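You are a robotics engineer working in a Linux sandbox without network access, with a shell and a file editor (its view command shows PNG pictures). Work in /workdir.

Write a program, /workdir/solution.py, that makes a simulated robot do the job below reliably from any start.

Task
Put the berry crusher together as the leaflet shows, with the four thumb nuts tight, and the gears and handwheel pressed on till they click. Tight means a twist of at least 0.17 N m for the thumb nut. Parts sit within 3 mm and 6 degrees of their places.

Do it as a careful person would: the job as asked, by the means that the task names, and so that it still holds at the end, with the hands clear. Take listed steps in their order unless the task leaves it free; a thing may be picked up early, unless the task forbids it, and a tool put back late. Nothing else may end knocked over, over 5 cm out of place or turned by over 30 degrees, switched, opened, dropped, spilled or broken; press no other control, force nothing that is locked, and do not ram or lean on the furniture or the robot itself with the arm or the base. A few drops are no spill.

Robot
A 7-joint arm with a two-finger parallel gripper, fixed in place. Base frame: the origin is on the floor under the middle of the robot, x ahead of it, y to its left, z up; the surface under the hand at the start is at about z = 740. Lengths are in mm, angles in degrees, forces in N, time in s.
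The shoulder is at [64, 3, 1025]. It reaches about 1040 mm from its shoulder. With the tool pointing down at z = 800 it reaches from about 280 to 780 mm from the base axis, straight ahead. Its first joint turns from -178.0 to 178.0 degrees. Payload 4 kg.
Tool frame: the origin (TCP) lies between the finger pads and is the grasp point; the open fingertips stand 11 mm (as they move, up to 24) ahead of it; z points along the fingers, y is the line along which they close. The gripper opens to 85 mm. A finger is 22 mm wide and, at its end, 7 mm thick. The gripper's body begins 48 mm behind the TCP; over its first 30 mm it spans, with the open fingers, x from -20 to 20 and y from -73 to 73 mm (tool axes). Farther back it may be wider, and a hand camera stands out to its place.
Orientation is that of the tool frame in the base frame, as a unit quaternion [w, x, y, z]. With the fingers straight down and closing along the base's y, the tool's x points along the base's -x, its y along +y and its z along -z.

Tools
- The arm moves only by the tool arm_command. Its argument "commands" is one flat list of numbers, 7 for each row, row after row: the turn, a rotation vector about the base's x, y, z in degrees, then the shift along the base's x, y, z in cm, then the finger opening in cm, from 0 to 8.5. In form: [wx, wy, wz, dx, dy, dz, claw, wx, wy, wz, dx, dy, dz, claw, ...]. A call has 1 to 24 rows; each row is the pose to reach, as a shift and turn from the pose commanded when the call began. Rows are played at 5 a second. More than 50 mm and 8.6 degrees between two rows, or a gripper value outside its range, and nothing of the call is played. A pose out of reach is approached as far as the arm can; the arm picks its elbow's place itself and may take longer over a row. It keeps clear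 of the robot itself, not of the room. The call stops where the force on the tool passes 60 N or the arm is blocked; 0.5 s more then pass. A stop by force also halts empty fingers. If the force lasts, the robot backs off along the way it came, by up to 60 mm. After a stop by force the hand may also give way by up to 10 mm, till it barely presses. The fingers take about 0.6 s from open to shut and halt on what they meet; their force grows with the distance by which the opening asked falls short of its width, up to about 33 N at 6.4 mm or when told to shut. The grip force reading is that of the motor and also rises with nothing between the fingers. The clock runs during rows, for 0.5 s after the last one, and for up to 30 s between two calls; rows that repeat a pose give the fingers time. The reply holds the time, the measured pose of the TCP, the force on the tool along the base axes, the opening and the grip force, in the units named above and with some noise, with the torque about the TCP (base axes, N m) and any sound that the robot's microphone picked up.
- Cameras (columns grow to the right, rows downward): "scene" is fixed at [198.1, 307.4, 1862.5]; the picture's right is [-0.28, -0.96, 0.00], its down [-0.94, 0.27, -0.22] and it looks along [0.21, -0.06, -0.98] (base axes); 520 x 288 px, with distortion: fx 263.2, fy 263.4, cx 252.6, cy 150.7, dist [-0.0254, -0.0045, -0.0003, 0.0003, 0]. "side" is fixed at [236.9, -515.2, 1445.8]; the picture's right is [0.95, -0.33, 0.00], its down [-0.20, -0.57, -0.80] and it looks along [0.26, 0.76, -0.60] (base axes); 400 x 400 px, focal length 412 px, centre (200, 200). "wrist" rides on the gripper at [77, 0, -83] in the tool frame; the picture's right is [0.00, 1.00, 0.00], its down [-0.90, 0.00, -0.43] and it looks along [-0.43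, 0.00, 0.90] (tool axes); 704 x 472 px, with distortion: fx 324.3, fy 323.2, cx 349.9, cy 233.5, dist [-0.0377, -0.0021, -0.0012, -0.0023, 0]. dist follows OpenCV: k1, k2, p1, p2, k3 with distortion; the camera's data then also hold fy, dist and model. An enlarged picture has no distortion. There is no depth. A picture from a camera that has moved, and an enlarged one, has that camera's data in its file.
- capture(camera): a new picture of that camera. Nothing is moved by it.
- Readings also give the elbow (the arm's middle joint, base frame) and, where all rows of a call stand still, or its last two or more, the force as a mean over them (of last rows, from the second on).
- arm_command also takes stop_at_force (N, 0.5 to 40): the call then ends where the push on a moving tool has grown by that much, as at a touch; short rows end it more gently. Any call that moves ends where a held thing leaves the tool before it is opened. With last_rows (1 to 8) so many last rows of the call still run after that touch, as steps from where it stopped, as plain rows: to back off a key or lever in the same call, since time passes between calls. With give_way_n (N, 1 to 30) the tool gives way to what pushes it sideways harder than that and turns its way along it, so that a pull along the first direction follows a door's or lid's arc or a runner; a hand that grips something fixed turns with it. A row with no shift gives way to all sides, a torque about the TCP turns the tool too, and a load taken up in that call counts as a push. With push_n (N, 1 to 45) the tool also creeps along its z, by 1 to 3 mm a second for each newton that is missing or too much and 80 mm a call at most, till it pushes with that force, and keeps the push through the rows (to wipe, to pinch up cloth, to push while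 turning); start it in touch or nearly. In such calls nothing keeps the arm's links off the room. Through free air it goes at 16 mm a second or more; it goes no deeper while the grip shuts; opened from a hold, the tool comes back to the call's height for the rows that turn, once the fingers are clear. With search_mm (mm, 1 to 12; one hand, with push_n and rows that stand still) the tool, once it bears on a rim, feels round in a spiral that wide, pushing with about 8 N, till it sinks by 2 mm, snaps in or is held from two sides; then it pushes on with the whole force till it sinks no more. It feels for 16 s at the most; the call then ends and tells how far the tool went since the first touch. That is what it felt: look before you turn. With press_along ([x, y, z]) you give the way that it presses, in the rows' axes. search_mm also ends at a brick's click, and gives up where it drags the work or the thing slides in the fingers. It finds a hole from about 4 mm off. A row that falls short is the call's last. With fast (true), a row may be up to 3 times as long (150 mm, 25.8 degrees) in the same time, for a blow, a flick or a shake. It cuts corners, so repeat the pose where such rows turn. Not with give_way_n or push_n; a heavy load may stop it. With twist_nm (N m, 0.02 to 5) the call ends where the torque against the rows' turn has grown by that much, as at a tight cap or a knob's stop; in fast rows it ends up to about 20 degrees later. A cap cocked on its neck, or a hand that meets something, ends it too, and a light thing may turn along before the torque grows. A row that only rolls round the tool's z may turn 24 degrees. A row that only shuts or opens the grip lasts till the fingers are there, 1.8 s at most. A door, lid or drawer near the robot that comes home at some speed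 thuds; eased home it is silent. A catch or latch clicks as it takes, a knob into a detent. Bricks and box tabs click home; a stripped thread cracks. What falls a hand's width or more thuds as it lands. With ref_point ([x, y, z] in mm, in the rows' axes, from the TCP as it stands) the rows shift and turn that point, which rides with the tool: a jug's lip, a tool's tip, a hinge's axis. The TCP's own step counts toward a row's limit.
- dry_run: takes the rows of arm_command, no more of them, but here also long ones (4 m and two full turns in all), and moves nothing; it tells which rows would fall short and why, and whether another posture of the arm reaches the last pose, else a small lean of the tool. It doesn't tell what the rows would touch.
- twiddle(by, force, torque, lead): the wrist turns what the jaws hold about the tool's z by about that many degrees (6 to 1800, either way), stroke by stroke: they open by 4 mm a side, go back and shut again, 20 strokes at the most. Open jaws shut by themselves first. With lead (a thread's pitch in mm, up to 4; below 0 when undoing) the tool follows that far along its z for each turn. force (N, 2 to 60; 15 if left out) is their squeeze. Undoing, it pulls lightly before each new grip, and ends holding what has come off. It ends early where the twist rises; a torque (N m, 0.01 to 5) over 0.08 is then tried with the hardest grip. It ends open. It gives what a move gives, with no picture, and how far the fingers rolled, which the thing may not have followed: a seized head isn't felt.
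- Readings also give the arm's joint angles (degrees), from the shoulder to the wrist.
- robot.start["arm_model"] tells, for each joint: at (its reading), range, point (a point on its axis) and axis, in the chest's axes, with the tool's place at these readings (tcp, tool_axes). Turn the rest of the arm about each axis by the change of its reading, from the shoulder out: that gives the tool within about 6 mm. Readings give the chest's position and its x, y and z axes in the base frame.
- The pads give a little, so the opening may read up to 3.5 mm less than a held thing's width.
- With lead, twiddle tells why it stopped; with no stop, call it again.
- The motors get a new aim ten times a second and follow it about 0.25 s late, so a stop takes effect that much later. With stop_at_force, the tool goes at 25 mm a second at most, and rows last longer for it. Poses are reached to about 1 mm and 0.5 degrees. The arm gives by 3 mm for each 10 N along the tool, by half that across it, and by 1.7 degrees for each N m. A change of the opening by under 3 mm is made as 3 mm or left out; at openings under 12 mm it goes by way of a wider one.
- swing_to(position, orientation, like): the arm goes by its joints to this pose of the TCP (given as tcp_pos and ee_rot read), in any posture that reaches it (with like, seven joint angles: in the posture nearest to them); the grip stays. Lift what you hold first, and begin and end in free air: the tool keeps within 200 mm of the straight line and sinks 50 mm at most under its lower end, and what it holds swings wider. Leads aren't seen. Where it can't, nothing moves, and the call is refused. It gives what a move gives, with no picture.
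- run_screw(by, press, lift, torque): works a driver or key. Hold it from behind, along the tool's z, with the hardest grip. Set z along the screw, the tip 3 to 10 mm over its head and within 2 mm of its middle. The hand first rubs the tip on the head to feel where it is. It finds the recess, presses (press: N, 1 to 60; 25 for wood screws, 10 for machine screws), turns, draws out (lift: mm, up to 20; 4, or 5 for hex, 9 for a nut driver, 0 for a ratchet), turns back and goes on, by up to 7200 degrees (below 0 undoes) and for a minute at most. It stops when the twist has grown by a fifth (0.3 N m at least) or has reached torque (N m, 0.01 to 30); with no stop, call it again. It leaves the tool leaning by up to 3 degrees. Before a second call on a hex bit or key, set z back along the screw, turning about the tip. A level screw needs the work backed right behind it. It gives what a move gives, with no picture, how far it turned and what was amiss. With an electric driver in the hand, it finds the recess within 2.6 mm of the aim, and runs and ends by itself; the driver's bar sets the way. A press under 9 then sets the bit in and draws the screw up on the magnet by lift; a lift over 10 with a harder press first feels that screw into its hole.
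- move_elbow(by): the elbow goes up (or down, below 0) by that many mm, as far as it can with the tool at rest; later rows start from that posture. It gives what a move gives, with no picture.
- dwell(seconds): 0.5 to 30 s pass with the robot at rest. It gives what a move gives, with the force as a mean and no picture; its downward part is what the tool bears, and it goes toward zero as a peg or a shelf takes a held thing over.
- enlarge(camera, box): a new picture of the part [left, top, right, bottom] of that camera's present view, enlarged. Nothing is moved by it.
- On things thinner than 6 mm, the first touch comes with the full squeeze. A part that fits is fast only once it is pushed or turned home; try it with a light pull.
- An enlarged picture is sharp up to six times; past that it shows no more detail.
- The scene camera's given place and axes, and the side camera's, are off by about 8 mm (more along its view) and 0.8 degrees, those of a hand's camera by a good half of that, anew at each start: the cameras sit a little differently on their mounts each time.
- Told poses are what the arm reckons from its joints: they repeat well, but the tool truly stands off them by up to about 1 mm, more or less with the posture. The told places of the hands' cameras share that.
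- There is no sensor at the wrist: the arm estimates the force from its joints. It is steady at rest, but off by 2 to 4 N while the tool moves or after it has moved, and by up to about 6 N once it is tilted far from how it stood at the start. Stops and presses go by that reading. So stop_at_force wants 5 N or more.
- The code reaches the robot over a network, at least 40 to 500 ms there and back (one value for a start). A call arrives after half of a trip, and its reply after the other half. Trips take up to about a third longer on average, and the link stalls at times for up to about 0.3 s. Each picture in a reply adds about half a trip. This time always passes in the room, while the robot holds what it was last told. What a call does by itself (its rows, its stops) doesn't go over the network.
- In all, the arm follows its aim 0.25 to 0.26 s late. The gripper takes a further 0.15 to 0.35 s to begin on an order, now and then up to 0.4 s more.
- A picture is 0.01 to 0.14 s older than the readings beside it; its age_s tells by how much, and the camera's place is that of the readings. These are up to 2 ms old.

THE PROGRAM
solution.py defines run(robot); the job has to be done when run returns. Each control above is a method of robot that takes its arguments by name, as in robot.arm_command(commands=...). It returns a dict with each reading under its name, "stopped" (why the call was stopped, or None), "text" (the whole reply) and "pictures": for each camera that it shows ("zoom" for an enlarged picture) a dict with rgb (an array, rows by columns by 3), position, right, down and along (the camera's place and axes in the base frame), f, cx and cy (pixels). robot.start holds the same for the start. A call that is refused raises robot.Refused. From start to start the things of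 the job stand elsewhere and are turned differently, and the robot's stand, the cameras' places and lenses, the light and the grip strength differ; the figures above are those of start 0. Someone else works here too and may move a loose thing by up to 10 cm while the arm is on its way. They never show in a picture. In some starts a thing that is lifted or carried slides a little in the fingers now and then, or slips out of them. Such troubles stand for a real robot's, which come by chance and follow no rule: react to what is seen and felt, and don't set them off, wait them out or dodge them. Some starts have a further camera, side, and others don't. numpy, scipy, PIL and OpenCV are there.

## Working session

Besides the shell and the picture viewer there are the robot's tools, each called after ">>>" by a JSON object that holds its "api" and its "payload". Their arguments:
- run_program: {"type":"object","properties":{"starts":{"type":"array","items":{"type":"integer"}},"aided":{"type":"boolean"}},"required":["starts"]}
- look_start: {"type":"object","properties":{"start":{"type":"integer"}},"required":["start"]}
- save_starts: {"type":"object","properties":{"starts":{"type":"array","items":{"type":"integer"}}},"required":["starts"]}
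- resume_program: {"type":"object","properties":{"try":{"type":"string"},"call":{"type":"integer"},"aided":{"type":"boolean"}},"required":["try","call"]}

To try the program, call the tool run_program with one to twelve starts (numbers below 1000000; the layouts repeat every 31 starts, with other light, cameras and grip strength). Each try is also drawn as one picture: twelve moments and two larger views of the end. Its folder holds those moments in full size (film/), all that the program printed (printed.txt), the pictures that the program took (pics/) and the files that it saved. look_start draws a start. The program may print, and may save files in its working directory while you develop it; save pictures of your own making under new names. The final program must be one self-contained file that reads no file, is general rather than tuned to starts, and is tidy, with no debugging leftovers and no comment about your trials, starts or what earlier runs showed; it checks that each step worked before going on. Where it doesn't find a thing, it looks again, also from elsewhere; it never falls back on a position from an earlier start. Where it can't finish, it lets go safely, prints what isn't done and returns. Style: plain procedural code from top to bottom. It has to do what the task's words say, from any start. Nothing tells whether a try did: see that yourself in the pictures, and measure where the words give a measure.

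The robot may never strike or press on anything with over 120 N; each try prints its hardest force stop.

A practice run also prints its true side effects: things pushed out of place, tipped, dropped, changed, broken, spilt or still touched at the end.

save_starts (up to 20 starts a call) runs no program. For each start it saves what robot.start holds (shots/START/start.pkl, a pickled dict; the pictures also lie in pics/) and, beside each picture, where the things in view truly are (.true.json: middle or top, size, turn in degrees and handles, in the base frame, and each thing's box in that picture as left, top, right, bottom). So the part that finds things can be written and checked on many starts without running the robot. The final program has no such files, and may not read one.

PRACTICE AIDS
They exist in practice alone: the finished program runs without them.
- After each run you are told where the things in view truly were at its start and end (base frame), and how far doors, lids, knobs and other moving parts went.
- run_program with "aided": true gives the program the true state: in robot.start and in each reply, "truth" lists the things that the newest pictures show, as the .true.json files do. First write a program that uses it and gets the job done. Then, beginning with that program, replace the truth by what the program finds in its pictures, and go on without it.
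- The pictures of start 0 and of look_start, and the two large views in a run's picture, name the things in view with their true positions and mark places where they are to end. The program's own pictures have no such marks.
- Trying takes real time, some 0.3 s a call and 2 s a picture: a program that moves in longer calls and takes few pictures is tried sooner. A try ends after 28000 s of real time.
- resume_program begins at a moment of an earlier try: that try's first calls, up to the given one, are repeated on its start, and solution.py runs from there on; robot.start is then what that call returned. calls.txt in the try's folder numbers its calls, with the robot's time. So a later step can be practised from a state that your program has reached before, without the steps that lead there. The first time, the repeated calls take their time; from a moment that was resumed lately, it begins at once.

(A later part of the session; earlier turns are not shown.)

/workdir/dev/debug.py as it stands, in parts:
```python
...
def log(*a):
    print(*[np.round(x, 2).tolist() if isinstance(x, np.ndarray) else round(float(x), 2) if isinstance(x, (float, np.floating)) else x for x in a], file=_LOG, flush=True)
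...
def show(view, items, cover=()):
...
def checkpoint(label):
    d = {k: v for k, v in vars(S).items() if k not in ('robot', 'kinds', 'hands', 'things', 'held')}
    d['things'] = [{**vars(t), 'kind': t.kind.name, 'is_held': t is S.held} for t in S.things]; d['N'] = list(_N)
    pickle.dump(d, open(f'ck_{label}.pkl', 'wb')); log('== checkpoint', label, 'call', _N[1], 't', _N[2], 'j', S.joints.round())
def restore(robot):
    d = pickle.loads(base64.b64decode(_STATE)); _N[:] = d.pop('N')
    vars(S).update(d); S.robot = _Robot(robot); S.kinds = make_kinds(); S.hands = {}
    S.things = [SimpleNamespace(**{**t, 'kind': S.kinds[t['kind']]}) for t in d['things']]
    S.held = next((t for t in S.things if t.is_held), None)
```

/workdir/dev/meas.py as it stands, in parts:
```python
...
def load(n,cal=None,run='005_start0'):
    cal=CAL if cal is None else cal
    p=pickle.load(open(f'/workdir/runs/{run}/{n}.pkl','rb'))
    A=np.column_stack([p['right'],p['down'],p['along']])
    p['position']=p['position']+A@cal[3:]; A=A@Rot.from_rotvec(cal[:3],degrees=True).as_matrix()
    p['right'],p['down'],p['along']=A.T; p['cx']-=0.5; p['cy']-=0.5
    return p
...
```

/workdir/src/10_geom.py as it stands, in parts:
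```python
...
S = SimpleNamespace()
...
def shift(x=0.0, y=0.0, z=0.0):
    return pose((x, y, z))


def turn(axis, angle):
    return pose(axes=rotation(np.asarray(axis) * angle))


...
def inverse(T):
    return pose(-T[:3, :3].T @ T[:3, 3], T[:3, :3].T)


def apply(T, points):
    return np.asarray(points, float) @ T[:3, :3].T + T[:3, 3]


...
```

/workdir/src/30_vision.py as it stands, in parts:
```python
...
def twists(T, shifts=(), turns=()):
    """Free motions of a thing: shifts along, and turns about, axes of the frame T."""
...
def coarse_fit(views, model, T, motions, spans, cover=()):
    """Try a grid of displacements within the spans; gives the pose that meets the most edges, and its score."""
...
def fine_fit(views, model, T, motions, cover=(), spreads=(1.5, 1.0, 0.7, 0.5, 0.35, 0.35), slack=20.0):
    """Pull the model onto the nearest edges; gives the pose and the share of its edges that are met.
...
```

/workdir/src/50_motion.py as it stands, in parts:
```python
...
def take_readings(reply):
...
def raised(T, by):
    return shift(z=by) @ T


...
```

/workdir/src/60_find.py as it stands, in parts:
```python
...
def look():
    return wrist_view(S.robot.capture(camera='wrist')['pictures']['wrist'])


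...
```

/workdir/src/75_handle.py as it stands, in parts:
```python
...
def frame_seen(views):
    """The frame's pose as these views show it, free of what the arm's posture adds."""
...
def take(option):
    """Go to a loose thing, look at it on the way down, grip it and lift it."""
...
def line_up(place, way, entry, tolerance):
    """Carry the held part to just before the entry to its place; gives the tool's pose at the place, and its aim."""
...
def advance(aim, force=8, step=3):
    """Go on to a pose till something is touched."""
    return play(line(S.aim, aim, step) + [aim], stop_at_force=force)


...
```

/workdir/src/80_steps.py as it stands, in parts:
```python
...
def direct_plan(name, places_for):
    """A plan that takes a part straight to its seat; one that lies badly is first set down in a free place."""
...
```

```bash
cd /workdir && cat src/70_plan.py src/75_handle.py src/80_steps.py
```

```text
# ---------------------------------------------------------------- choosing grasps

def grasp(point, bearing, tilt, floor, width, cost=0.0, tipping=0.0, past=None):
    """A tool pose in a part's own axes, with the pads on a point and their lowest corner on the level floor.

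    The fingers close square to the bearing and tilt about that line; past sets how far that corner lies beyond the point.
    They come in the pose pick and hold in the pose G, which differ where their closing tips the part.
    """
    sin, cos = np.sin(np.radians(tilt)), np.cos(np.radians(tilt))
    drop = point[2] - floor
    tip = np.array([0, 0, (drop - 11 * abs(sin)) / cos])
    if past is not None:
        tip = np.array([np.sign(tilt) * (past * cos + drop * abs(sin) - 11), 0, drop * cos - past * abs(sin)])
    G, pick = (pose(point) @ turn(Z, bearing) @ turn(X, lean) @ turn(Y, tilt) @ turn(X, 180) @ pose(tip - fingertip(width) * Z)
               for lean in (0, tipping))
    return SimpleNamespace(G=G, pick=pick, width=width, tilt=tilt, cost=cost + abs(tilt) / 25 + abs(tipping) / 6)


def wall_grasps(half_x, half_y, top):
    """Grasps on the four thin walls of an open box."""
    grasps = []
    for side, across, along in ((0, half_y, half_x), (180, half_y, half_x), (90, half_x, half_y), (270, half_x, half_y)):
        for offset, flip, tipping in product((0, -0.3, 0.3, -0.6, 0.6), (1, -1), (0, 8, 16, 24)):
            point = apply(turn(Z, side), (offset * along, across, top - 6))
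            grasps += [grasp(point, side + 90 - 90 * flip, tilt, top - 19, 3, 8 * abs(offset), -flip * tipping)
                       for tilt in (0, -8, 8, -16, 16, -25, 25, -35, 35)]
    return grasps


def grasps_for(name):
    tilts = (0, -8, 8, -16, 16, -24, 24, -32, 32, -40, 40)
    if name == 'pan':
        return wall_grasps(51.4, 68.4, 40)
    if name == 'hopper':
        return wall_grasps(71.7, 64.7, 88)
    if name == 'bearing':
        return [grasp((0, 0, 15), b, t, floor, width, floor / 4 - 1)
                for b, width in ((90, 20.8), (270, 20.8), (0, 36), (180, 36)) for t in tilts for floor in (4, 7.5)]
    if name == 'bar':
        return [grasp((0, y, 10), b, t, floor, 19.6, floor / 4 - 0.75 + abs(y) / 6)
                for b in (90, 270) for t in tilts for floor in (3, 7) for y in (0, -12, 12, -30, 30)]
    if name == 'guard':
        return [grasp((0, 0, 35), b, t, 28, 5.8, abs(t) / 10 + abs(tipping), tipping=tipping)
                for b in (0, 180) for t in tilts for tipping in (0, -5, 5, -10, 10)]
    if name == 'nut':
        return [grasp((0, 0, 13), b, t, floor, 25.1, floor / 4 - 1) for b in range(0, 360, 15) for t in tilts[:9] for floor in (4, 7)]
    if 'roller' in name:
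        return [grasp((6, 0, 0), b, t, -10, 39, abs(t) / 12) for b in (0, 180) for t in tilts]
    floor, width = (7.5, 23.4) if name == 'wheel' else (12.8, 24)
    return [grasp((0, 0, 18), b, t, floor, width, past=4.5 if t else None)
            for b in range(0, 360, 15) for t in (0, -15, 15, -22, 22, -30, 30, -38, 38)]


def hand_model(opening):
    key = round(opening)
    if key not in S.hands:
        S.hands[key] = make_model(hand_solids(key), step=4)
    return S.hands[key]


def gap(model, points):
    """About the least distance from the points to a model, if under 30 mm; below zero inside it."""
    points = points[((points > model.low - 30) & (points < model.high + 30)).all(1)]
    return min([30.0] + [(points @ n.T - d).max(1).min() for n, d in model.planes if len(points)])


def clearance(model, T, but=None):
    """How far a model in this pose stays from the known things."""
    least = 30.0
    for thing in S.things:
        if thing is not but and thing is not S.held:
            M, other = inverse(thing.T) @ T, thing.kind.model
            corners = apply(M, box(*np.column_stack([model.low, model.high]).ravel()).reshape(-1, 3))
            if (corners.min(0) < other.high + 30).all() and (corners.max(0) > other.low - 30).all():
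                least = min(least, gap(other, apply(M, model.points)), gap(model, apply(inverse(M), other.points)))
    return least


def crowding(T, opening, but=None):
    """The price of the hand's nearness to things in a pose; infinite where it would touch."""
    hand = hand_model(opening)
    body = apply(T, hand.points[hand.points[:, 2] < -20])
    room = min(clearance(hand, T, but), body[:, 2].min() - S.bench - 8)
    return 3 * max(0, 1 - room / 6) ** 2 if room > 1 else np.inf


def pick_options(things):
    """Ways to take one of these things off the bench, each with its opening and its price, the cheapest first."""
    queue = []
    for thing in things:
        for g in grasps_for(thing.kind.name):
            T = thing.T @ g.pick
            cost = g.cost + max(strain(T), strain(T @ shift(z=-70)), strain(raised(T, 50)))
            if cost < np.inf:
                queue.append((cost, len(queue), SimpleNamespace(**vars(g), thing=thing, opening=None)))
    heapq.heapify(queue)
    while queue:
        cost, order, option = heapq.heappop(queue)
        if option.opening:
            yield cost, option
            continue
        T = option.thing.T @ option.pick
        for rank, extra in enumerate((20, 13, 9) if option.width < 10 else (16, 10, 6)):
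            price = crowding(T, option.width + extra, option.thing) + 0.4 * rank
            if price < np.inf:
                heapq.heappush(queue, (cost + price, order + rank / 3, SimpleNamespace(**{**vars(option), 'opening': option.width + extra})))
            if price < 0.4 * rank + 0.4:
                break


def best_plan(things, places_for):
    """The cheapest pair of a pick and a place to let go; places_for(option) lists part poses with their prices."""
    best, least = None, 25.0
    for cost, option in pick_options(things):
        if cost > least - 1.5:
            break
        places = [(price + max(strain(place @ option.G), strain(raised(place @ option.G, 50))), place)
                  for place, price in places_for(option)]
        for price, place in sorted(places, key=lambda entry: entry[0]):
            if cost + price < least:
                total = cost + price + crowding(place @ option.G, release_opening(option), option.thing)
                if total < least:
                    best, least = (option, place), total
    return best


def free_spots(thing):
    """Places on the bench, well within reach, where a thing would stand clear of all others; the best first."""
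    others = [footprint(other.kind, other.T) for other in S.things if other is not thing]
    size = np.linalg.norm(thing.kind.model.corners[:, :2], axis=1).max()
    spots = []
    for x, y in product(range(-450, 451, 25), repeat=2):
        spot = tuple(apply(S.frame, (x, y, 0))[:2].tolist())
        radius = norm(spot - S.shoulder[:2])
        if 380 < radius < 640 and cv2.pointPolygonTest(S.used_bench, spot, True) > 0.6 * size:
            room = min(-cv2.pointPolygonTest(other, spot, True) for other in others) - size
            if room > 15:
                spots.append((-min(room, 70) + abs(radius - 520) / 8 + norm(spot - thing.T[:2, 3]) / 10, spot))
    return [spot for _, spot in sorted(spots)]


def plan_aside(thing, places_for):
    """A pick and a free place on the bench from which a thing that is hard to take can go to its seat."""
    now = thing.T
    for spot in free_spots(thing)[:40:8]:
        places = []
        for yaw in range(0, 360, 45):
            thing.T = flat_pose(*spot, S.bench + thing.kind.rest, yaw)
            if best_plan([thing], places_for):
                places.append((thing.T, 0))
        thing.T = now
        plan = best_plan([thing], lambda option: places)
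        if plan:
            return plan


def release_opening(option):
    return max(option.width + 5, 13)


def route(T, floor=0.0):
    """The lowest way to a pose, up, round and down, on which the hand and its load stay clear of things."""
    bodies = [(hand_model(S.width if S.held else 85), np.eye(4))] + ([(S.held.kind.model, S.held.grip)] if S.held else [])
    best, most = None, -np.inf
    for level in np.arange(max(S.bench + floor, min(S.aim[2, 3], T[2, 3])), S.bench + floor + 440, 40):
        start = within_reach(raised(S.aim, max(0, level - S.aim[2, 3])))
        end = within_reach(raised(T, max(0, level - T[2, 3])))
        poses = arc(start, end)
        room = min(min(clearance(model, P @ M), apply(P @ M, model.points)[:, 2].min() - S.bench)
                   for P in [start] + poses for model, M in bodies)
        if room > most:
            best, most = [start] + poses + [T], room
        if room > 18:
            break
    return best


def travel(T, floor=0.0, opening=None):
    """Go to a pose by a clear way; the fingers take a new opening once the hand has risen."""
    poses = route(T, floor)
    if opening is not None and opening != S.opening:
        go(poses[0])
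        S.opening = opening
    go(*poses)


# ---------------------------------------------------------------- taking and placing

def refit(thing, views, span):
    """Fit a thing at rest to new views, within span mm of where it was; tells whether the last view shows it."""
    kind, cover = thing.kind, cover_for(thing.T, thing)
    motions = rest_motions(kind, thing.T)
    spin = min(kind.period / 2, 80 * span / abs(kind.model.points[:, :2]).max(), 2 * span)
    T = coarse_fit(views[-1:], kind.model, thing.T, motions, (span, span, spin)[:len(motions)], cover)[0]
    motions = np.vstack([twists(T, (Z,)), rest_motions(kind, T)])
    slack = (0.5, 9, 9, 9)[:len(motions)]
    T, met = fine_fit(views[-1:], kind.model, T, motions, cover, slack=slack)
    if met > PRESENT and len(views) > 1:
        T = fine_fit(views, kind.model, T, motions, cover, (0.7, 0.5, 0.35), slack)[0]
    log('  refit', kind.name, T[:3, 3] - thing.T[:3, 3], wrap(heading(T[:3, 0]) - heading(thing.T[:3, 0])), 'z', T[2, 3] - S.bench - kind.rest, 'met', met)
    show(views[-1], [(kind.model, T)], cover)
    if met > PRESENT:
        thing.T = T
    return met > PRESENT


def forget(thing):
    S.things = [other for other in S.things if other is not thing]
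    S.lost_near = thing.T[:3, 3]


def pad_pose(tool):
    return tool @ shift(z=fingertip(S.width) - 8)


def watch_grip(view, slack=0.25, fresh=False):
    """Measure how the held part lies in the fingers, where it may have slid."""
    thing = S.held
    model, before = thing.kind.model, view.tool @ thing.grip
    cover = cover_for(before)
    motions = twists(pad_pose(view.tool), (X, Y, Z), (X, Y, Z))
    T, met = fine_fit([view], model, before, motions, cover, slack=slack * np.array([1, 1, 1, 2, 3, 2]))
    slid = coarse_fit([view], model, before, motions[[0, 2, 4]], (7, 7, 10), cover)[0]
    slid = coarse_fit([view], model, slid, motions[[0, 2, 4]], (1.5, 2, 2), cover)[0]
    slid, met_slid = fine_fit([view], model, slid, motions, cover, slack=(3, 0.3, 3, 0.5, 4, 0.5))
    pads = pad_pose(view.tool)
    log('  grip', *[x for P, m in ((T, met), (slid, met_slid)) for D in [inverse(pads) @ P @ inverse(before) @ pads] for x in (D[:3, 3].round(1), rotation_vector(D).round(1), m, '|')])
    if met_slid > met + (0.15 if fresh or met > 0.9 * thing.match else 0.04):
        T, met = slid, met_slid
    show(view, [(model, T)], cover)
    if S.width < max(thing.width - 4, 0.8) or met < PRESENT - 0.1:
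        raise Trouble(f'the {thing.kind.name} is not in the fingers as it should be')
    thing.T, thing.grip, thing.match = T, inverse(view.tool) @ T, met


def frame_seen(views):
    """The frame's pose as these views show it, free of what the arm's posture adds."""
    cover = [p for thing in S.things[1:] if thing.seated for p in placed_planes(thing.kind.model.planes, thing.T)]
    if S.held:
        views = [SimpleNamespace(**{**vars(v), 'cover': v.cover + placed_planes(S.held.kind.model.planes, v.tool @ S.held.grip)})
                 for v in views]
    motions = twists(raised(S.frame, 90), (X, Y, Z), (Z,))
    F, met = fine_fit(views, S.kinds['frame'].model, S.frame, motions, cover, slack=(1, 1, 1, 0.2))
    log('  frame', (inverse(S.frame) @ F)[:3, 3], heading(F[:3, 0]) - heading(S.frame[:3, 0]), met)
    show(views[-1], [(S.kinds['frame'].model, F)], cover)
    return F if met > 0.3 else S.frame


def take(option):
    """Go to a loose thing, look at it on the way down, grip it and lift it."""
    thing, planned = option.thing, option.thing.T
    views = []

    def target():
        return (thing.T if thing.kind.period > 90 else pose(thing.T[:3, 3], planned[:3, :3])) @ option.pick

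    def check(span):
        views.append(look())
        if not refit(thing, views, span):
            forget(thing)
            raise Trouble(f'the {thing.kind.name} is not where it was')

    travel(target() @ shift(z=-70), opening=option.opening)
    check(8)
    go(target() @ shift(z=-32))
    check(2)
    go(target(), step=6, stop_at_force=8)
    check(2)
    set_opening(0)
    log('  closed', S.width, S.force, 'off', (inverse(S.tool) @ target())[:3, 3])
    drift = inverse(pad_pose(S.tool)) @ pad_pose(target())
    squared = shift(drift[0, 3], 0, drift[2, 3]) @ turn(Y, rotation_vector(drift)[1])
    thing.grip = pad_pose(np.eye(4)) @ squared @ inverse(pad_pose(target() @ inverse(option.pick) @ option.G)) @ thing.T
    thing.width, S.held = option.width, thing
    watch_grip(look(), 0.5, fresh=True)
    go(raised(S.aim, 40), step=15)
    log('  lifted', S.width, S.force, S.moment)


def line_up(place, way, entry, tolerance):
    """Carry the held part to just before the entry to its place; gives the tool's pose at the place, and its aim."""
    def target(F):
        return F @ place @ inverse(S.held.grip)

    far, near = pose(-way * (entry + 32)), pose(-way * (entry + 12))
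    travel(far @ target(S.frame))
    views = [look()]
    watch_grip(views[-1])
    go(near @ target(frame_seen(views)))
    views.append(look())
    watch_grip(views[-1])
    T = target(frame_seen(views))
    return T, pose(creep(pose(-way * (entry + 2)) @ T, way, 10, tolerance)) @ T


def advance(aim, force=8, step=3):
    """Go on to a pose till something is touched."""
    return play(line(S.aim, aim, step) + [aim], stop_at_force=force)


def let_go(opening):
    thing = S.held
    thing.T = S.tool @ thing.grip
    set_opening(opening)
    S.held = None
    go(S.aim @ shift(z=-45), step=15)
    return thing


# ---------------------------------------------------------------- the steps

def find_again(kind):
    """Look for a thing that is not where it was: first round about, then all over the bench."""
    if S.lost_near is not None:
        middle = np.array([*S.lost_near[:2], S.bench])
        views = []
        for roll, lean in ((90, (10, 0)), (40, (15, 10))):
            travel(within_reach(viewpoint(middle, 330, roll, lean)), 200, opening=85)
            views.append(look())
        S.lost_near = None
        if detect(kind, views, middle, 150, 1):
            return
    if not detect(kind, survey_views(), S.frame[:3, 3], 620, 1):
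        raise Trouble(f'no {kind.name} was found on the bench')


def seat_check(thing, seat):
    """Measure a part that was let go against its seat."""
    view = look()
    F = frame_seen([view])
    model, cover = thing.kind.model, cover_for(thing.T, thing)
    T = F @ seat
    motions = twists(pose(T[:3, 3], F[:3, :3]), (X, Y, Z), (X, Y, Z))
    T = coarse_fit([view], model, T, motions[:3], (2, 2, 2), cover)[0]
    T, met = fine_fit([view], model, T, motions, cover, slack=(2, 2, 1.5, 2, 2, 2))
    D = inverse(F @ seat) @ T
    log('  SEAT', thing.kind.name, D[:3, 3], rotation_vector(D), met)
    show(view, [(model, T)], cover)
    thing.T, thing.seated = S.frame @ seat, True


def set_down(place):
    """Put the held part on the bench."""
    travel(raised(place, 25) @ inverse(S.held.grip))
    watch_grip(look())
    advance(raised(place, -1) @ inverse(S.held.grip))
    thing = let_go(S.held.width + 14)
    thing.T = place
    if not refit(thing, [look()], 6):
        forget(thing)


def direct_plan(name, places_for):
    """A plan that takes a part straight to its seat; one that lies badly is first set down in a free place."""
    plan = best_plan(loose(name), places_for)
    if plan:
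        return plan
    for thing in loose(name):
        aside = plan_aside(thing, places_for)
        if aside:
            log('ASIDE', name)
            take(aside[0])
            set_down(aside[1])
            raise Trouble(f'the {name} was set down nearer')
    raise Trouble(f'the {name} cannot be reached')


def put_in(name, seat, entry, axis=Z, spins=(0, 180), drop=0, tolerance=0.6):
    """Take a part and lower it into its seat; entry is how far over the seat it first meets the frame."""
    heights = np.arange(0, drop + 1, 2)

    def places_for(option):
        return [(raised(S.frame @ seat, up) @ turn(axis, spin), up / 4) for spin in spins for up in heights]

    for _ in range(5):
        try:
            while sum(thing.kind.name == name for thing in S.things) < S.kinds[name].number:
                find_again(S.kinds[name])
            option, place = direct_plan(name, places_for)
            log('PLAN', name, option.tilt, option.opening, option.cost, (inverse(S.frame) @ place @ option.G)[:3, 2:].T)
            take(option)
            place = inverse(S.frame) @ place
            place[:3, 3] = seat[:3, 3]
            T, aim = line_up(place, -Z, entry, tolerance)
            opening = release_opening(option)
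            up = next((up for up in np.arange(0, drop + 15) if clearance(hand_model(opening), raised(T, up)) > 1.2), drop + 15)
            advance(raised(aim, up))
            log('  lowered', up, S.frame[:3, :3].T @ (S.tool[:3, 3] - raised(T, up)[:3, 3]), S.force)
            watch_grip(look())
            seat_check(let_go(opening), place)
            return
        except Trouble as trouble:
            log('TROUBLE', trouble)
            if S.held:
                log('HELD', S.width, apply(inverse(S.frame), S.tool[:3, 3]))
                if S.width > 1 and 'left the tool' not in str(trouble):
                    raise
                S.held.T = S.tool @ S.held.grip
                forget(S.held)
                S.held = None
                S.robot.dwell(seconds=2)
            go(S.aim @ shift(z=-60))
```

```bash
cd /workdir && cat dev/debug.py dev/eng.py dev/t2.py dev/t3.py dev/build.sh dev/resume.sh dev/p1.py dev/mont.py dev/crop.py dev/raw.py
```

```text
# ---- debugging layer (practice only)
import pickle, base64, time as _time
_LOG = open('log.txt', 'w')
def log(*a):
    print(*[np.round(x, 2).tolist() if isinstance(x, np.ndarray) else round(float(x), 2) if isinstance(x, (float, np.floating)) else x for x in a], file=_LOG, flush=True)
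_N = [0, 0, 0]
def keep_view(v):
    _N[0] += 1; v.n = _N[0]
    d = {k: getattr(v, k) for k in ('told', 'T', 'focal', 'centre', 'dist', 'tool')}
    d['width'] = S.width; d['png'] = cv2.imencode('.png', v.rgb)[1]
    d['things'] = [(t.kind.name, t.T, t.seated, t.grip if t is S.held else None) for t in S.things]; d['tint'] = S.tint
    pickle.dump(d, open(f'v{v.n:03d}.pkl', 'wb'))
    return v
_wrist_view = wrist_view
def wrist_view(p):
    v = keep_view(_wrist_view(p)); log('   view', v.n, 'call', _N[1]); return v
def show(view, items, cover=()):
    im = getattr(view, 'drawn', None)
    if im is None:
        im = cv2.resize((255 * (view.rgb[:, :, ::-1] / 255.) ** 0.75).astype(np.uint8), None, fx=2, fy=2, interpolation=cv2.INTER_CUBIC)
    for m, T in items:
        e = visible_edges(view, m, T, cover)
        for p, a in zip((e.pixels + 0.5) * 2 - 0.5, e.along):
            cv2.line(im, tuple(np.rint((p - a * 1.5) * 16).astype(int).tolist()), tuple(np.rint((p + a * 1.5) * 16).astype(int).tolist()), (255, 0, 255), 1, cv2.LINE_AA, 4)
    view.drawn = im
    cv2.imwrite(f's{view.n:03d}.jpg', im, [cv2.IMWRITE_JPEG_QUALITY, 88])
class _Robot:
    def __init__(self, r): self.r, self.start, self.Refused = r, r.start, r.Refused
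    def __getattr__(self, name):
        def call(**k):
            _N[1] += 1
            out = getattr(self.r, name)(**k)
            _N[2] = out.get('time', _N[2])
            extra = [l for l in out['text'].split('\n') if l and not l.startswith(_PLAIN)]
            if name not in ('capture', 'enlarge') and (extra or out.get('stopped')): log('   >>', _N[1], name, ' / '.join(extra)[:420])
            return out
        return call
_PLAIN = ('time:', 'tcp_pos', 'ee_rot', 'contact_force', 'moment', 'width', 'grasp_force', 'joint angles', 'elbow', 'chest', 'mean force', 'joints allow')
_begin = begin
def begin(robot): _begin(_Robot(robot))
def checkpoint(label):
    d = {k: v for k, v in vars(S).items() if k not in ('robot', 'kinds', 'hands', 'things', 'held')}
    d['things'] = [{**vars(t), 'kind': t.kind.name, 'is_held': t is S.held} for t in S.things]; d['N'] = list(_N)
    pickle.dump(d, open(f'ck_{label}.pkl', 'wb')); log('== checkpoint', label, 'call', _N[1], 't', _N[2], 'j', S.joints.round())
def restore(robot):
    d = pickle.loads(base64.b64decode(_STATE)); _N[:] = d.pop('N')
    vars(S).update(d); S.robot = _Robot(robot); S.kinds = make_kinds(); S.hands = {}
    S.things = [SimpleNamespace(**{**t, 'kind': S.kinds[t['kind']]}) for t in d['things']]
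    S.held = next((t for t in S.things if t.is_held), None)
import glob,pickle,sys,json,time
for _f in sorted(glob.glob('/workdir/src/[0-8]*.py')): exec(compile(open(_f).read(),_f,'exec'))
np.set_printoptions(precision=2,suppress=True,linewidth=170)
CAL0=np.array([-0.45,0.03,-0.22,1.75,-0.08,-3.0])
def calT(c): return pose(c[3:],rotation(c[:3]))
def loadv(n,cal=None,run='005_start0'):
    p=pickle.load(open(f'/workdir/runs/{run}/{n}.pkl','rb')); v=make_view(p); v.name=n
    v.T=v.told@calT(CAL0 if cal is None else cal); v.tool=pose(p['tcp'],p['R'])
    v.cover=placed_planes([planes_of(s) for s in mirrored([box(-13,13,41,75,-70,13)],1)],v.tool)
    return v
def draw(view,items,s=1,cover=(),crop=False,gamma=0.75):
    im=(255*(view.rgb[:,:,::-1]/255.)**gamma).astype(np.uint8)
    im=cv2.resize(im,None,fx=s,fy=s,interpolation=cv2.INTER_CUBIC); allp=[]
    for m,T in items:
        e=visible_edges(view,m,T,cover)
        for p,a in zip(e.pixels,e.along):
            p=(p+0.5)*s-0.5; allp.append(p)
            cv2.line(im,tuple(np.rint((p-a*1.5)*16).astype(int).tolist()),tuple(np.rint((p+a*1.5)*16).astype(int).tolist()),(255,0,255),1,cv2.LINE_AA,4)
    if crop and allp:
        a=np.maximum(np.min(allp,0)-20,0).astype(int); b=(np.max(allp,0)+20).astype(int); im=im[a[1]:b[1],a[0]:b[0]]
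    return np.ascontiguousarray(im)
def stack(rows,name='/tmp/a.png'):
    def pad(i,h,w): return cv2.copyMakeBorder(i,0,h-i.shape[0],0,w-i.shape[1],0)
    R=[np.hstack([pad(i,max(j.shape[0] for j in r),i.shape[1]+4) for i in r]) for r in rows]
    cv2.imwrite(name,np.vstack([pad(i,i.shape[0]+4,max(j.shape[1] for j in R)) for i in R]))
def fitbox(im,w,h):
    s=min(w/im.shape[1],h/im.shape[0]); return cv2.resize(im,None,fx=s,fy=s,interpolation=cv2.INTER_AREA if s<1 else cv2.INTER_CUBIC)
def grid_of(ims,cols,w=420,h=300,name='/tmp/a.png'):
    ims=[fitbox(i,w,h) for i in ims]; stack([ims[i:i+cols] for i in range(0,len(ims),cols)],name)
def param_fit(build,P,free,views,T,step=2.0137,spreads=(1.5,1,1,.7,.5,.4,.3,.3),cal=False,perview=0.3,dofs=((X,Y),(Z,)),verbose=True):
    """fit shape parameters + pose (+ mount, + small per-view shifts)"""
    P=dict(P); base={id(v):v.T.copy() for v in views}; off=np.zeros((len(views),6)); c=np.zeros(6)
    for sp in spreads:
        m=make_model(*build(**P),step=step); D=[]
        for k in free:
            m2=make_model(*build(**{**P,k:P[k]+1e-4}),step=step)
            if len(m2.points)!=len(m.points): m2=make_model(*build(**{**P,k:P[k]-1e-4}),step=step); D.append((m.points-m2.points)/1e-4)
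            else: D.append((m2.points-m.points)/1e-4)
        mo=twists(T,*dofs); n0=len(free); n1=n0+len(mo); n2=n1+6; N=n2+6*len(views); H=np.zeros((N,N)); g=np.zeros(N); mets=[]
        for i,v in enumerate(views):
            e=visible_edges(v,m,T)
            if len(e.index)<3: continue
            wd=np.maximum(sp*e.scale,0.9); o,w=nearest_edges(edge_profiles(v,e,int(2.5*wd.max())+2),wd)
            mets.append(((w>0)&(abs(o)<1.3*wd)).mean())
            w=np.sqrt(w)/(1+(o/wd)**2)/np.maximum(0.25*e.scale,0.7)
            J=np.zeros((len(o),N))
            for k in range(n0): J[:,k]=((project(v,e.points+0.05*D[k][e.index]@T[:3,:3].T)-e.pixels)*e.normals).sum(1)/0.05
            J[:,n0:n1]=edge_rates(v,e,mo); cm=twists(v.T,(X,Y,Z),(X,Y,Z))[[3,4,5,0,1,2]]; Jc=-edge_rates(v,e,cm)
            if cal: J[:,n1:n2]=Jc
            J[:,n2+6*i:n2+6*i+6]=Jc
            J*=w[:,None]; H+=J.T@J; g+=J.T@(o*w)
        pri=np.tile(1/(perview*np.array([.15,.15,.15,1,1,1]))**2,len(views))*4
        H[np.diag_indices(N)]+=np.r_[np.full(n2,0.05),pri]; g[n2:]-=pri*off.ravel()
        d=np.linalg.solve(H,g)
        for k,n in enumerate(free): P[n]+=float(np.clip(d[k],-sp*1.5,sp*1.5))
        T=displaced(T,mo,d[n0:n1]); c+=d[n1:n2]; off+=d[n2:].reshape(-1,6)
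        for i,v in enumerate(views): v.T=base[id(v)]@calT(c)@calT(off[i])
    if verbose:
        print({k:round(P[k],2) for k in free}); print('pose',T[:3,3],round(heading(T[:3,0]),2),'met',np.array(mets),'cal',c,'off sd',off.std(0))
    return P,T,make_model(*build(**P),step=step),off
def rv(run,n):
    f=glob.glob((f'/workdir/runs/{run}v{n:03d}.pkl' if run.endswith('/') else f'/workdir/runs/{run}*/v{n:03d}.pkl'))[0]; d=pickle.load(open(f,'rb')); A=d['told']
    v=make_view(dict(rgb=cv2.imdecode(d['png'],1),position=A[:3,3],right=A[:3,0],down=A[:3,1],along=A[:3,2],f=d['focal'][0],fy=d['focal'][1],cx=d['centre'][0]+.5,cy=d['centre'][1]+.5,dist=d['dist']))
    v.T=d['T']; v.tool=d['tool']; v.width=d['width']; v.n=n
    v.cover=placed_planes([(a,b+1.2) for a,b in map(planes_of,finger_solids(d['width']))],v.tool)
    return v
def offline(start=0):
    d=pickle.load(open(f'/workdir/shots/{start}/start.pkl','rb')); begin(SimpleNamespace(start=d)); return d
def log(*a): print(*a)
def show(*a): pass
def world(run,n):
    f=glob.glob(f'/workdir/runs/{run}*/v{n:03d}.pkl')[0]; d=pickle.load(open(f,'rb'))
    S.things=[SimpleNamespace(kind=S.kinds[a],T=T,seated=s,grip=g) for a,T,s,g in d['things']]; S.tint=d['tint']; S.width=d['width']; S.tool=d['tool']
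    S.held=next((t for t in S.things if t.grip is not None),None); S.frame=S.things[0].T; S.bench=S.frame[2,3]
    return rv(run,n)
def run(robot):
    restore(robot); S.lost_near=None; S.used_bench=cv2.convexHull(np.vstack([footprint(t.kind,t.T) for t in S.things]))
    put_in('pan',shift(0,0,5),92,tolerance=1); checkpoint('pan')
    for x in (-68,68):
        for y in (21.5,-21.5): put_in('bearing',shift(x,y,70),27,tolerance=0.45)
    checkpoint('bearings')
    put_in('blue roller',shift(0,21.5,89.5),19,X,range(-50,51,10)); checkpoint('blue')
    put_in('red roller',shift(0,-21.5,89.5),19,X,range(-60,61,5)); checkpoint('rollers')
    for y in (47.8,-47.8): put_in('guard',shift(0,y,56),41,drop=26)
    checkpoint('guards')
    for x in (-68,68): put_in('bar',shift(x,0,97),35,drop=12)
    checkpoint('bars')
def run(robot):
    begin(robot); calibrate(); survey(); checkpoint('survey')
    try:
        put_in('pan',shift(0,0,5),92,tolerance=1); checkpoint('pan')
        for x in (-68,68):
            for y in (21.5,-21.5): put_in('bearing',shift(x,y,70),27,tolerance=0.45)
        checkpoint('bearings')
        put_in('blue roller',shift(0,21.5,89.5),19,X,range(-50,51,10)); checkpoint('blue')
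        put_in('red roller',shift(0,-21.5,89.5),19,X,range(-60,61,5)); checkpoint('rollers')
        for y in (47.8,-47.8): put_in('guard',shift(0,y,56),41,drop=26)
        checkpoint('guards')
        for x in (-68,68): put_in('bar',shift(x,0,97),35,drop=12)
        checkpoint('bars')
    except Trouble as t: log('END',t)
#!/bin/bash
# build.sh main.py : dev build with the debug layer ; build.sh final
cd /workdir
if [ "$1" = final ]; then cat src/*.py > solution.py; else cat src/[0-8]*.py dev/debug.py "$@" > solution.py; fi
python3 -m py_compile solution.py
#!/bin/bash
# resume.sh run label main.py
cd /workdir
python3 - "$@" <<'PY'
import sys,pickle,base64,glob
f=glob.glob(f'runs/{sys.argv[1]}*/ck_{sys.argv[2]}.pkl')[0]; b=open(f,'rb').read()
open('/tmp/state.py','w').write(f"_STATE={base64.b64encode(b)!r}\n"); print('try',f.split('/')[1],'call',pickle.loads(b)['N'][1])
PY
dev/build.sh /tmp/state.py $3
exec(open('dev/eng.py').read())
def setup(k):
    offline(k); S.things=[SimpleNamespace(kind=S.kinds[n],T=T,seated=n=='frame') for n,T in pickle.load(open(f'/tmp/things{k}.pkl','rb'))]
    S.frame=S.things[0].T; S.bench=S.frame[2,3]
    S.used_bench=cv2.convexHull(np.vstack([footprint(t.kind,t.T) for t in S.things]))
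def spins(P,axis,angles): return [(S.frame@P@turn(axis,a),0) for a in angles]
G=lambda x,y: shift(x,y,ROLLER_Z)@turn(Y,90)
steps=[('pan',shift(0,0,5),Z,(0,180),0)]+[('bearing',shift(x,y,70),Z,(0,180),0) for x in(-68,68) for y in (-21.5,21.5)]+[
 ('blue roller',shift(0,21.5,89.5),X,range(-50,51,10),0),('red roller',shift(0,-21.5,89.5),X,range(-60,61,5),0)]+[
 ('guard',shift(0,y,56),Z,(0,180),26) for y in (47.8,-47.8)]+[('bar',shift(x,0,97),Z,(0,180),12) for x in (-68,68)]+[
 ('nut',shift(x,y,119),Z,range(0,360,15),0) for x in(-68,68) for y in (-58,58)]+[
 ('blue gear',G(81,21.5),Z,range(0,360,15),0),('red gear',G(81,-21.5),Z,range(0,360,15),0),('wheel',G(102,-21.5),Z,range(0,360,15),0),('hopper',shift(0,0,113),Z,(0,180),0)]
if __name__=='__main__':
  for k in map(int,sys.argv[1:]):
    ALL=k==0; setup(k); out=[]; t0=time.time()
    for name,P,ax,angles,up in steps:
        L=loose(name)
        if not L: continue
        pf=lambda o:[(raised(T,u),c+u/4) for T,c in spins(P,ax,angles) for u in range(0,up+1,2)] if name!='nut' or o.tilt==0 else []
        t1=time.time(); b=best_plan(L,pf); pre=''; th=L[0]
        if not b:
            for th in L:
                b=plan_aside(th,pf)
                if b: pre=f'ASIDE(t{b[0].tilt},{norm(th.T[:2,3]-S.shoulder[:2]):.0f})'; th.T=b[1]; b=best_plan([th],pf); break
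        if b:
            o,pl=b; th=o.thing; T=pl@o.G
            s=f"{name[:6]} {pre}t{o.tilt} c{o.cost:.1f}+{crowding(th.T@o.pick,o.opening,th):.1f}+{crowding(T,release_opening(o),th):.1f}"+(f" up{pl[2,3]-(S.frame@P)[2,3]:.0f}" if up else '')+(f" {time.time()-t1:.0f}s" if time.time()-t1>8 else '')
            if pre or o.cost>0.05 or ALL: out.append(s)
        else:
            out.append(f"{name[:6]} NONE({len(list(pick_options([th])))},{norm(th.T[:2,3]-S.shoulder[:2]):.0f},{apply(inverse(S.frame),th.T[:3,3])[:2].round()})")
        th.T=S.frame@P; th.seated=True
    print(k,round(time.time()-t0),' | '.join(out),flush=True)
import sys,cv2,numpy as np
# mont.py cols cellw files...
cols=int(sys.argv[1]); w=int(sys.argv[2]); ims=[]
for f in sys.argv[3:]:
    i=cv2.imread(f)
    if i is None: continue
    h=int(w*472/704); s=min(w/i.shape[1],h/i.shape[0]); i=cv2.resize(i,(int(i.shape[1]*s),int(i.shape[0]*s)),interpolation=cv2.INTER_AREA)
    c=np.zeros((h,w,3),np.uint8); c[:i.shape[0],:i.shape[1]]=(255*(i/255.)**0.8).astype(np.uint8)
    cv2.putText(c,f.split('/')[-1][:-4],(3,14),0,0.5,(0,255,255),1); ims.append(c)
while len(ims)%cols: ims.append(ims[0]*0)
cv2.imwrite('/tmp/a.png',np.vstack([np.hstack(ims[i:i+cols]) for i in range(0,len(ims),cols)]))
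import sys,cv2,numpy as np
# crop.py cols x0,y0,x1,y1 (in 704-px units) scale files...
cols=int(sys.argv[1]); x0,y0,x1,y1=[2*int(a) for a in sys.argv[2].split(',')]; s=float(sys.argv[3])/2; ims=[]
for f in sys.argv[4:]:
    i=cv2.imread(f)
    if i is None: continue
    i=cv2.resize(i[y0:y1,x0:x1],None,fx=s,fy=s,interpolation=cv2.INTER_AREA); cv2.putText(i,'/'.join(f.split('/')[-2:])[:-4],(3,14),0,0.45,(0,255,255),1); ims.append(i)
while len(ims)%cols: ims.append(ims[0]*0)
cv2.imwrite('/tmp/a.png',np.vstack([np.hstack(ims[i:i+cols]) for i in range(0,len(ims),cols)]))
# raw.py cols x0,y0,x1,y1 scale run:n,n,n ...
import sys,cv2,numpy as np,pickle,glob
cols=int(sys.argv[1]); x0,y0,x1,y1=map(int,sys.argv[2].split(',')); s=float(sys.argv[3]); ims=[]
for a in sys.argv[4:]:
    run,ns=a.split(':')
    for n in ns.split(','):
        d=pickle.load(open(sorted(glob.glob(f'/workdir/runs/{run}*/v{int(n):03d}.pkl'),key=len)[0],'rb')); i=cv2.imdecode(d['png'],1)[y0:y1,x0:x1,::-1]
        i=cv2.resize((255*(i/255.)**0.75).astype(np.uint8),None,fx=s,fy=s,interpolation=cv2.INTER_CUBIC if s>1 else cv2.INTER_AREA); cv2.putText(i,f'{run}:{n}',(3,14),0,0.45,(0,255,255),1); ims.append(i)
while len(ims)%cols: ims.append(ims[0]*0)
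cv2.imwrite('/tmp/a.png',np.vstack([np.hstack(ims[i:i+cols]) for i in range(0,len(ims),cols)]))
```

```bash
cd /workdir && ls runs/012_start2 | grep -v '^[sv][0-9]' | head -30; tail -60 runs/012_start2/log.txt | cut -c1-220; tail -5 runs/012_start2/calls.txt | cut -c1-300
```

```text
calls.txt
ck_bars.pkl
ck_bearings.pkl
ck_blue.pkl
ck_guards.pkl
ck_pan.pkl
ck_rollers.pkl
ck_survey.pkl
film
film.png
log.txt
pics
printed.txt
solution.py
  grip [-0.1, 0.2, -0.0] [0.0, -0.9, 0.3] 0.88 | [2.6, 0.2, 4.0] [0.0, 4.8, 0.2] 0.92 |
   view 91 call 281
  frame [0.13, -0.15, 0.19] 0.03 0.73
  SEAT guard [-0.42, -0.52, -1.37] [-0.07, 0.6, -0.0] 0.99
== checkpoint guards call 281 t 553.6 j [32.0, 32.0, 3.0, 87.0, -2.0, 61.0, 106.0]
PLAN bar -8 35.6 0.32 [[0.0, 0.14, -0.99], [-68.0, -2.5, 134.8]]
   view 92 call 284
  refit bar [-0.62, -0.43, -0.16] -0.01 z -0.16 met 0.95
   view 93 call 286
  refit bar [0.3, 0.03, -0.17] -0.11 z -0.33 met 0.94
   view 94 call 288
  refit bar [0.1, 0.01, -0.04] 0.04 z -0.36 met 0.96
  closed 20.0 [-1.1, -2.9, 0.5] off [-0.53, 0.7, 1.35]
   view 95 call 290
  grip [0.0, 0.6, -0.1] [0.3, -0.0, 0.2] 0.96 | [0.0, 0.5, -0.1] [0.2, -0.0, 0.1] 0.96 |
  lifted 20.0 [-0.7, -1.4, -1.3] [0.28, -0.04, -0.09]
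   view 96 call 293
  grip [0.1, -0.6, -0.3] [-0.2, 0.4, -0.1] 0.97 | [0.2, -0.6, -0.6] [-0.2, 0.6, -0.1] 0.97 |
  frame [0.06, 0.03, -0.42] -0.05 0.74
   view 97 call 295
  grip [0.3, 0.1, -0.3] [0.1, 0.1, 0.1] 0.96 | [0.5, 0.1, -0.6] [0.1, 0.3, 0.0] 0.98 |
  frame [0.03, 0.15, -0.13] -0.04 0.75
    creep 10 [0.38, 0.74, 0.0]
    creep 7 [0.48, 0.94, 0.0]
    creep 3 [0.58, -0.26, 0.0]
    creep 0 [0.18, -0.16, 0.0]
  lowered 6 [0.04, 0.41, 1.47] [-0.1, -1.4, -1.6]
   view 98 call 301
  grip [-0.1, -0.2, 0.1] [-0.1, 0.3, 0.0] 0.96 | [-0.2, -0.2, 0.2] [-0.1, 0.2, 0.1] 0.95 |
   view 99 call 304
  frame [-0.11, 0.16, 0.1] -0.02 0.59
  SEAT bar [0.04, 0.21, 0.22] [0.5, 0.07, -0.41] 0.95
PLAN bar -8 35.6 0.32 [[0.0, 0.14, -0.99], [68.0, -2.5, 134.8]]
   view 100 call 307
  refit bar [0.28, -0.54, -0.36] 0.02 z -0.36 met 0.97
   view 101 call 309
  refit bar [0.07, -0.04, 0.13] -0.02 z -0.23 met 0.98
   view 102 call 311
  refit bar [-0.01, 0.02, -0.03] -0.03 z -0.26 met 0.98
  closed 20.0 [-0.1, -1.9, 0.8] off [0.02, 0.58, 1.23]
   view 103 call 313
  grip [0.1, 0.4, -0.3] [-0.3, 0.2, 0.2] 0.99 | [0.2, 0.4, -0.4] [-0.1, 0.3, 0.3] 0.98 |
  lifted 20.0 [-0.5, -1.3, -2.0] [0.34, -0.02, -0.13]
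   view 104 call 316
  grip [0.3, -0.3, 0.1] [-0.1, 0.2, -0.1] 0.94 | [0.3, -0.3, 0.1] [-0.0, 0.2, -0.1] 0.94 |
  frame [0.11, -0.03, -0.15] 0.05 0.76
   view 105 call 318
  grip [-0.0, 0.1, 0.1] [0.1, 0.1, 0.1] 0.96 | [-0.1, 0.1, 0.2] [0.0, 0.0, 0.1] 0.97 |
  frame [0.16, -0.13, -0.04] 0.04 0.74
    creep 10 [0.65, 0.74, 0.0]
    creep 7 [0.15, 0.64, 0.0]
    creep 3 [0.35, -0.46, 0.0]
    creep 0 [-0.15, 0.54, 0.0]
  lowered 6 [0.49, -0.13, 1.41] [-0.5, -0.9, -1.4]
   view 106 call 324
  grip [0.0, -0.2, 0.0] [-0.1, -0.1, -0.0] 0.93 | [-0.0, -0.2, 0.1] [-0.0, -0.1, -0.0] 0.93 |
   view 107 call 327
  frame [0.05, -0.33, -0.04] 0.01 0.54
  SEAT bar [0.12, 0.52, 0.52] [0.74, 0.31, 0.76] 0.95
== checkpoint bars call 327 t 634.0 j [33.0, 35.0, 18.0, 84.0, -17.0, 56.0, 36.0]
323 629.6 s arm_command
324 630.1 s capture
325 632.3 s arm_command
326 634.0 s arm_command
327 634.5 s capture
```

```bash
cd /workdir && ls runs/012_start2/film; python3 -c "
import json;d=json.load(open('shots/2/pics/000_scene.true.json')) if False else None
import glob;print(glob.glob('shots/2/*'),glob.glob('shots/2/pics/*'))"
```

```text
00_0s.png
01_32s.png
02_60s.png
03_86s.png
04_140s.png
05_177s.png
06_221s.png
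07_274s.png
08_345s.png
09_431s.png
10_534s.png
11_635s.png
['shots/2/start.pkl', 'shots/2/pics'] ['shots/2/pics/000_wrist.true.json', 'shots/2/pics/000_scene.png', 'shots/2/pics/000_side.true.json', 'shots/2/pics/000_wrist.json', 'shots/2/pics/000_scene.json', 'shots/2/pics/000_scene.true.json', 'shots/2/pics/000_wrist.png', 'shots/2/pics/000_side.json', 'shots/2/pics/000_side.png']
```

View /workdir/runs/012_start2/s107.jpg

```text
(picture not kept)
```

```bash
cd /workdir && python3 -c "
import json
d=json.load(open('shots/2/pics/000_scene.true.json'))
print(type(d))
for t in (d if isinstance(d,list) else d.get('things',d)): print(json.dumps(t)[:330])
"
```

```text
<class 'dict'>
{"name": "juice pan", "centre": [401.0, 425.0, 760.0], "size": [106.0, 140.0, 40.0], "yaw": -34.0, "tilt": 0, "foot_top_z": [740.0, 780.0], "box": [268, 109, 310, 153]}
{"name": "bronze bearing", "centre": [304.0, 296.0, 753.0], "size": [21.0, 36.0, 26.0], "yaw": -154.0, "tilt": 0, "foot_top_z": [740.0, 766.0], "box": [259, 96, 269, 104]}
{"name": "bronze bearing", "centre": [135.0, 345.0, 753.0], "size": [21.0, 36.0, 26.0], "yaw": -101.0, "tilt": 0, "foot_top_z": [740.0, 766.0], "box": [283, 58, 292, 70]}
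{"name": "bronze bearing", "centre": [382.0, 99.0, 753.0], "size": [21.0, 36.0, 26.0], "yaw": 117.0, "tilt": 0, "foot_top_z": [740.0, 766.0], "box": [207, 98, 214, 110]}
{"name": "bronze bearing", "centre": [619.0, 531.0, 753.0], "size": [21.0, 36.0, 26.0], "yaw": -164.0, "tilt": 0, "foot_top_z": [740.0, 766.0], "box": [295, 191, 305, 196]}
{"name": "splash guard", "centre": [206.0, 400.0, 764.0], "size": [122.0, 6.0, 40.0], "yaw": -7.0, "tilt": 0, "foot_top_z": [744.0, 784.0], "box": [289, 68, 303, 99]}
{"name": "clamp bar", "centre": [392.0, 152.0, 751.0], "size": [20.0, 144.0, 22.0], "yaw": 45.0, "tilt": 0, "foot_top_z": [740.0, 762.0], "box": [205, 100, 240, 121]}
{"name": "splash guard", "centre": [212.0, 446.0, 764.0], "size": [122.0, 6.0, 40.0], "yaw": -7.0, "tilt": 0, "foot_top_z": [744.0, 784.0], "box": [300, 72, 314, 103]}
{"name": "clamp bar", "centre": [622.0, 395.0, 751.0], "size": [20.0, 144.0, 22.0], "yaw": 17.0, "tilt": 0, "foot_top_z": [740.0, 762.0], "box": [247, 182, 284, 187]}
{"name": "red roller", "centre": [584.0, 37.0, 759.0], "size": [39.0, 39.0, 202.0], "yaw": 34.0, "tilt": 90, "foot_top_z": [740.0, 779.0], "box": [153, 138, 204, 156]}
{"name": "blue roller", "centre": [665.0, 82.0, 759.0], "size": [39.0, 39.0, 182.0], "yaw": 45.0, "tilt": 90, "foot_top_z": [740.0, 779.0], "box": [162, 159, 205, 183]}
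{"name": "hopper", "centre": [243.0, 660.0, 784.0], "size": [156.0, 132.0, 88.0], "yaw": -133.0, "tilt": 0, "foot_top_z": [740.0, 828.0], "box": [337, 81, 388, 132]}
{"name": "thumb nut", "centre": [396.0, 246.0, 750.0], "size": [25.0, 25.0, 19.0], "yaw": -31.0, "tilt": 0, "foot_top_z": [740.0, 759.0], "box": [241, 114, 248, 121]}
{"name": "thumb nut", "centre": [633.0, 203.0, 750.0], "size": [25.0, 25.0, 19.0], "yaw": -107.0, "tilt": 0, "foot_top_z": [740.0, 759.0], "box": [213, 170, 220, 177]}
{"name": "thumb nut", "centre": [543.0, -70.0, 750.0], "size": [25.0, 25.0, 19.0], "yaw": -115.0, "tilt": 0, "foot_top_z": [740.0, 759.0], "box": [153, 127, 161, 134]}
{"name": "thumb nut", "centre": [707.0, -45.0, 750.0], "size": [25.0, 25.0, 19.0], "yaw": 166.0, "tilt": 0, "foot_top_z": [740.0, 759.0], "box": [145, 170, 153, 176]}
```

```bash
cd /workdir && cat > dev/t4.py <<'EOF'
def nut_height(label):
    view=look(); F=frame_seen([view]); m=S.kinds['nut'].model
    T=F@S.seat; mo=twists(T,(X,Y,Z))
    T=coarse_fit([view],m,raised(T,7),mo,(1.5,1.5,10))[0]
    T,met=fine_fit([view],m,T,mo,slack=(1,1,3)); show(view,[(m,T)])
    log('NUT',label,(inverse(F)@T)[:3,3],met,'tcp',apply(inverse(F),S.tool[:3,3]),S.width,S.force,S.moment,S.joints)
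def run(robot):
    restore(robot)
    S.seat=seat=shift(68,-58,119)
    pf=lambda o:[(S.frame@seat@turn(Z,a),0) for a in range(0,360,15)] if o.tilt==0 else []
    option,place=direct_plan('nut',pf)
    take(option)
    place=inverse(S.frame)@place
    T,aim=line_up(place,-Z,13,0.4)
    checkpoint('nut_over')
    r=advance(aim); log(r['text']); nut_height('touch')
    checkpoint('nut_on')
    for k in range(4):
        r=take_readings(S.robot.twiddle(by=720 if k==0 else 1800,force=15,torque=0.25,lead=1.0)); S.aim=S.tool; S.opening=S.width
        log(r['text']); nut_height(k)
EOF
dev/resume.sh 012_start2 bars dev/t4.py
```

```text
try 012_start2 call 327
```

>>> {"api": "resume_program", "payload": {"try": "012_start2", "call": 327}}

```text
start 2: the program ran to its end; ended at 867 s after 32 calls; force stops 0; side effects: none; picture: runs/013_start2/film.png
truly, at the start (base frame, mm): juice pan middle [401.0, 425.0, 760.0], turned -34.0 degrees; bronze bearing middle [304.0, 296.0, 753.0], turned -154.0 degrees; bronze bearing middle [135.0, 345.0, 753.0], turned -101.0 degrees; bronze bearing middle [382.0, 99.0, 753.0], turned 117.0 degrees; bronze bearing middle [619.0, 531.0, 753.0], turned -164.0 degrees; splash guard middle [206.0, 400.0, 764.0], turned -7.0 degrees; clamp bar middle [392.0, 152.0, 751.0], turned 45.0 degrees; splash guard middle [212.0, 446.0, 764.0], turned -7.0 degrees; clamp bar middle [622.0, 395.0, 751.0], turned 17.0 degrees; red roller middle [584.0, 37.0, 759.0], turned 34.0 degrees; blue roller middle [665.0, 82.0, 759.0], turned 45.0 degrees; hopper middle [243.0, 660.0, 784.0], turned -133.0 degrees; thumb nut middle [396.0, 246.0, 750.0], turned -31.0 degrees; thumb nut middle [633.0, 203.0, 750.0], turned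 -107.0 degrees; thumb nut middle [543.0, -70.0, 750.0], turned -115.0 degrees; thumb nut middle [707.0, -45.0, 750.0], turned 166.0 degrees
truly, at the end (base frame, mm): juice pan middle [524.0, 282.0, 765.0], turned 135.0 degrees; bronze bearing middle [491.0, 346.0, 823.0], turned 135.0 degrees; bronze bearing middle [587.0, 250.0, 823.0], turned 135.0 degrees; bronze bearing middle [557.0, 220.0, 823.0], turned -45.0 degrees; splash guard middle [489.0, 250.0, 816.0], turned -45.0 degrees; clamp bar middle [475.0, 331.0, 848.0], turned -45.0 degrees; splash guard middle [557.0, 315.0, 816.0], turned 135.0 degrees; clamp bar middle [572.0, 235.0, 848.0], turned -44.0 degrees; red roller middle [524.0, 253.0, 829.0], turned 45.0 degrees; blue roller middle [546.0, 290.0, 829.0], turned -135.0 degrees; hopper middle [243.0, 660.0, 784.0], turned -133.0 degrees; thumb nut middle [396.0, 246.0, 750.0], turned -31.0 degrees; thumb nut middle [633.0, 203.0, 750.0], turned -107.0 degrees; thumb nut middle [543.0, -70.0, 750.0], turned -115.0 degrees; thumb nut middle [530.0, 194.0, 868.0], turned -176.0 degrees; red gear middle [452.0, 38.0, 750.0], turned -88.0 degrees
```

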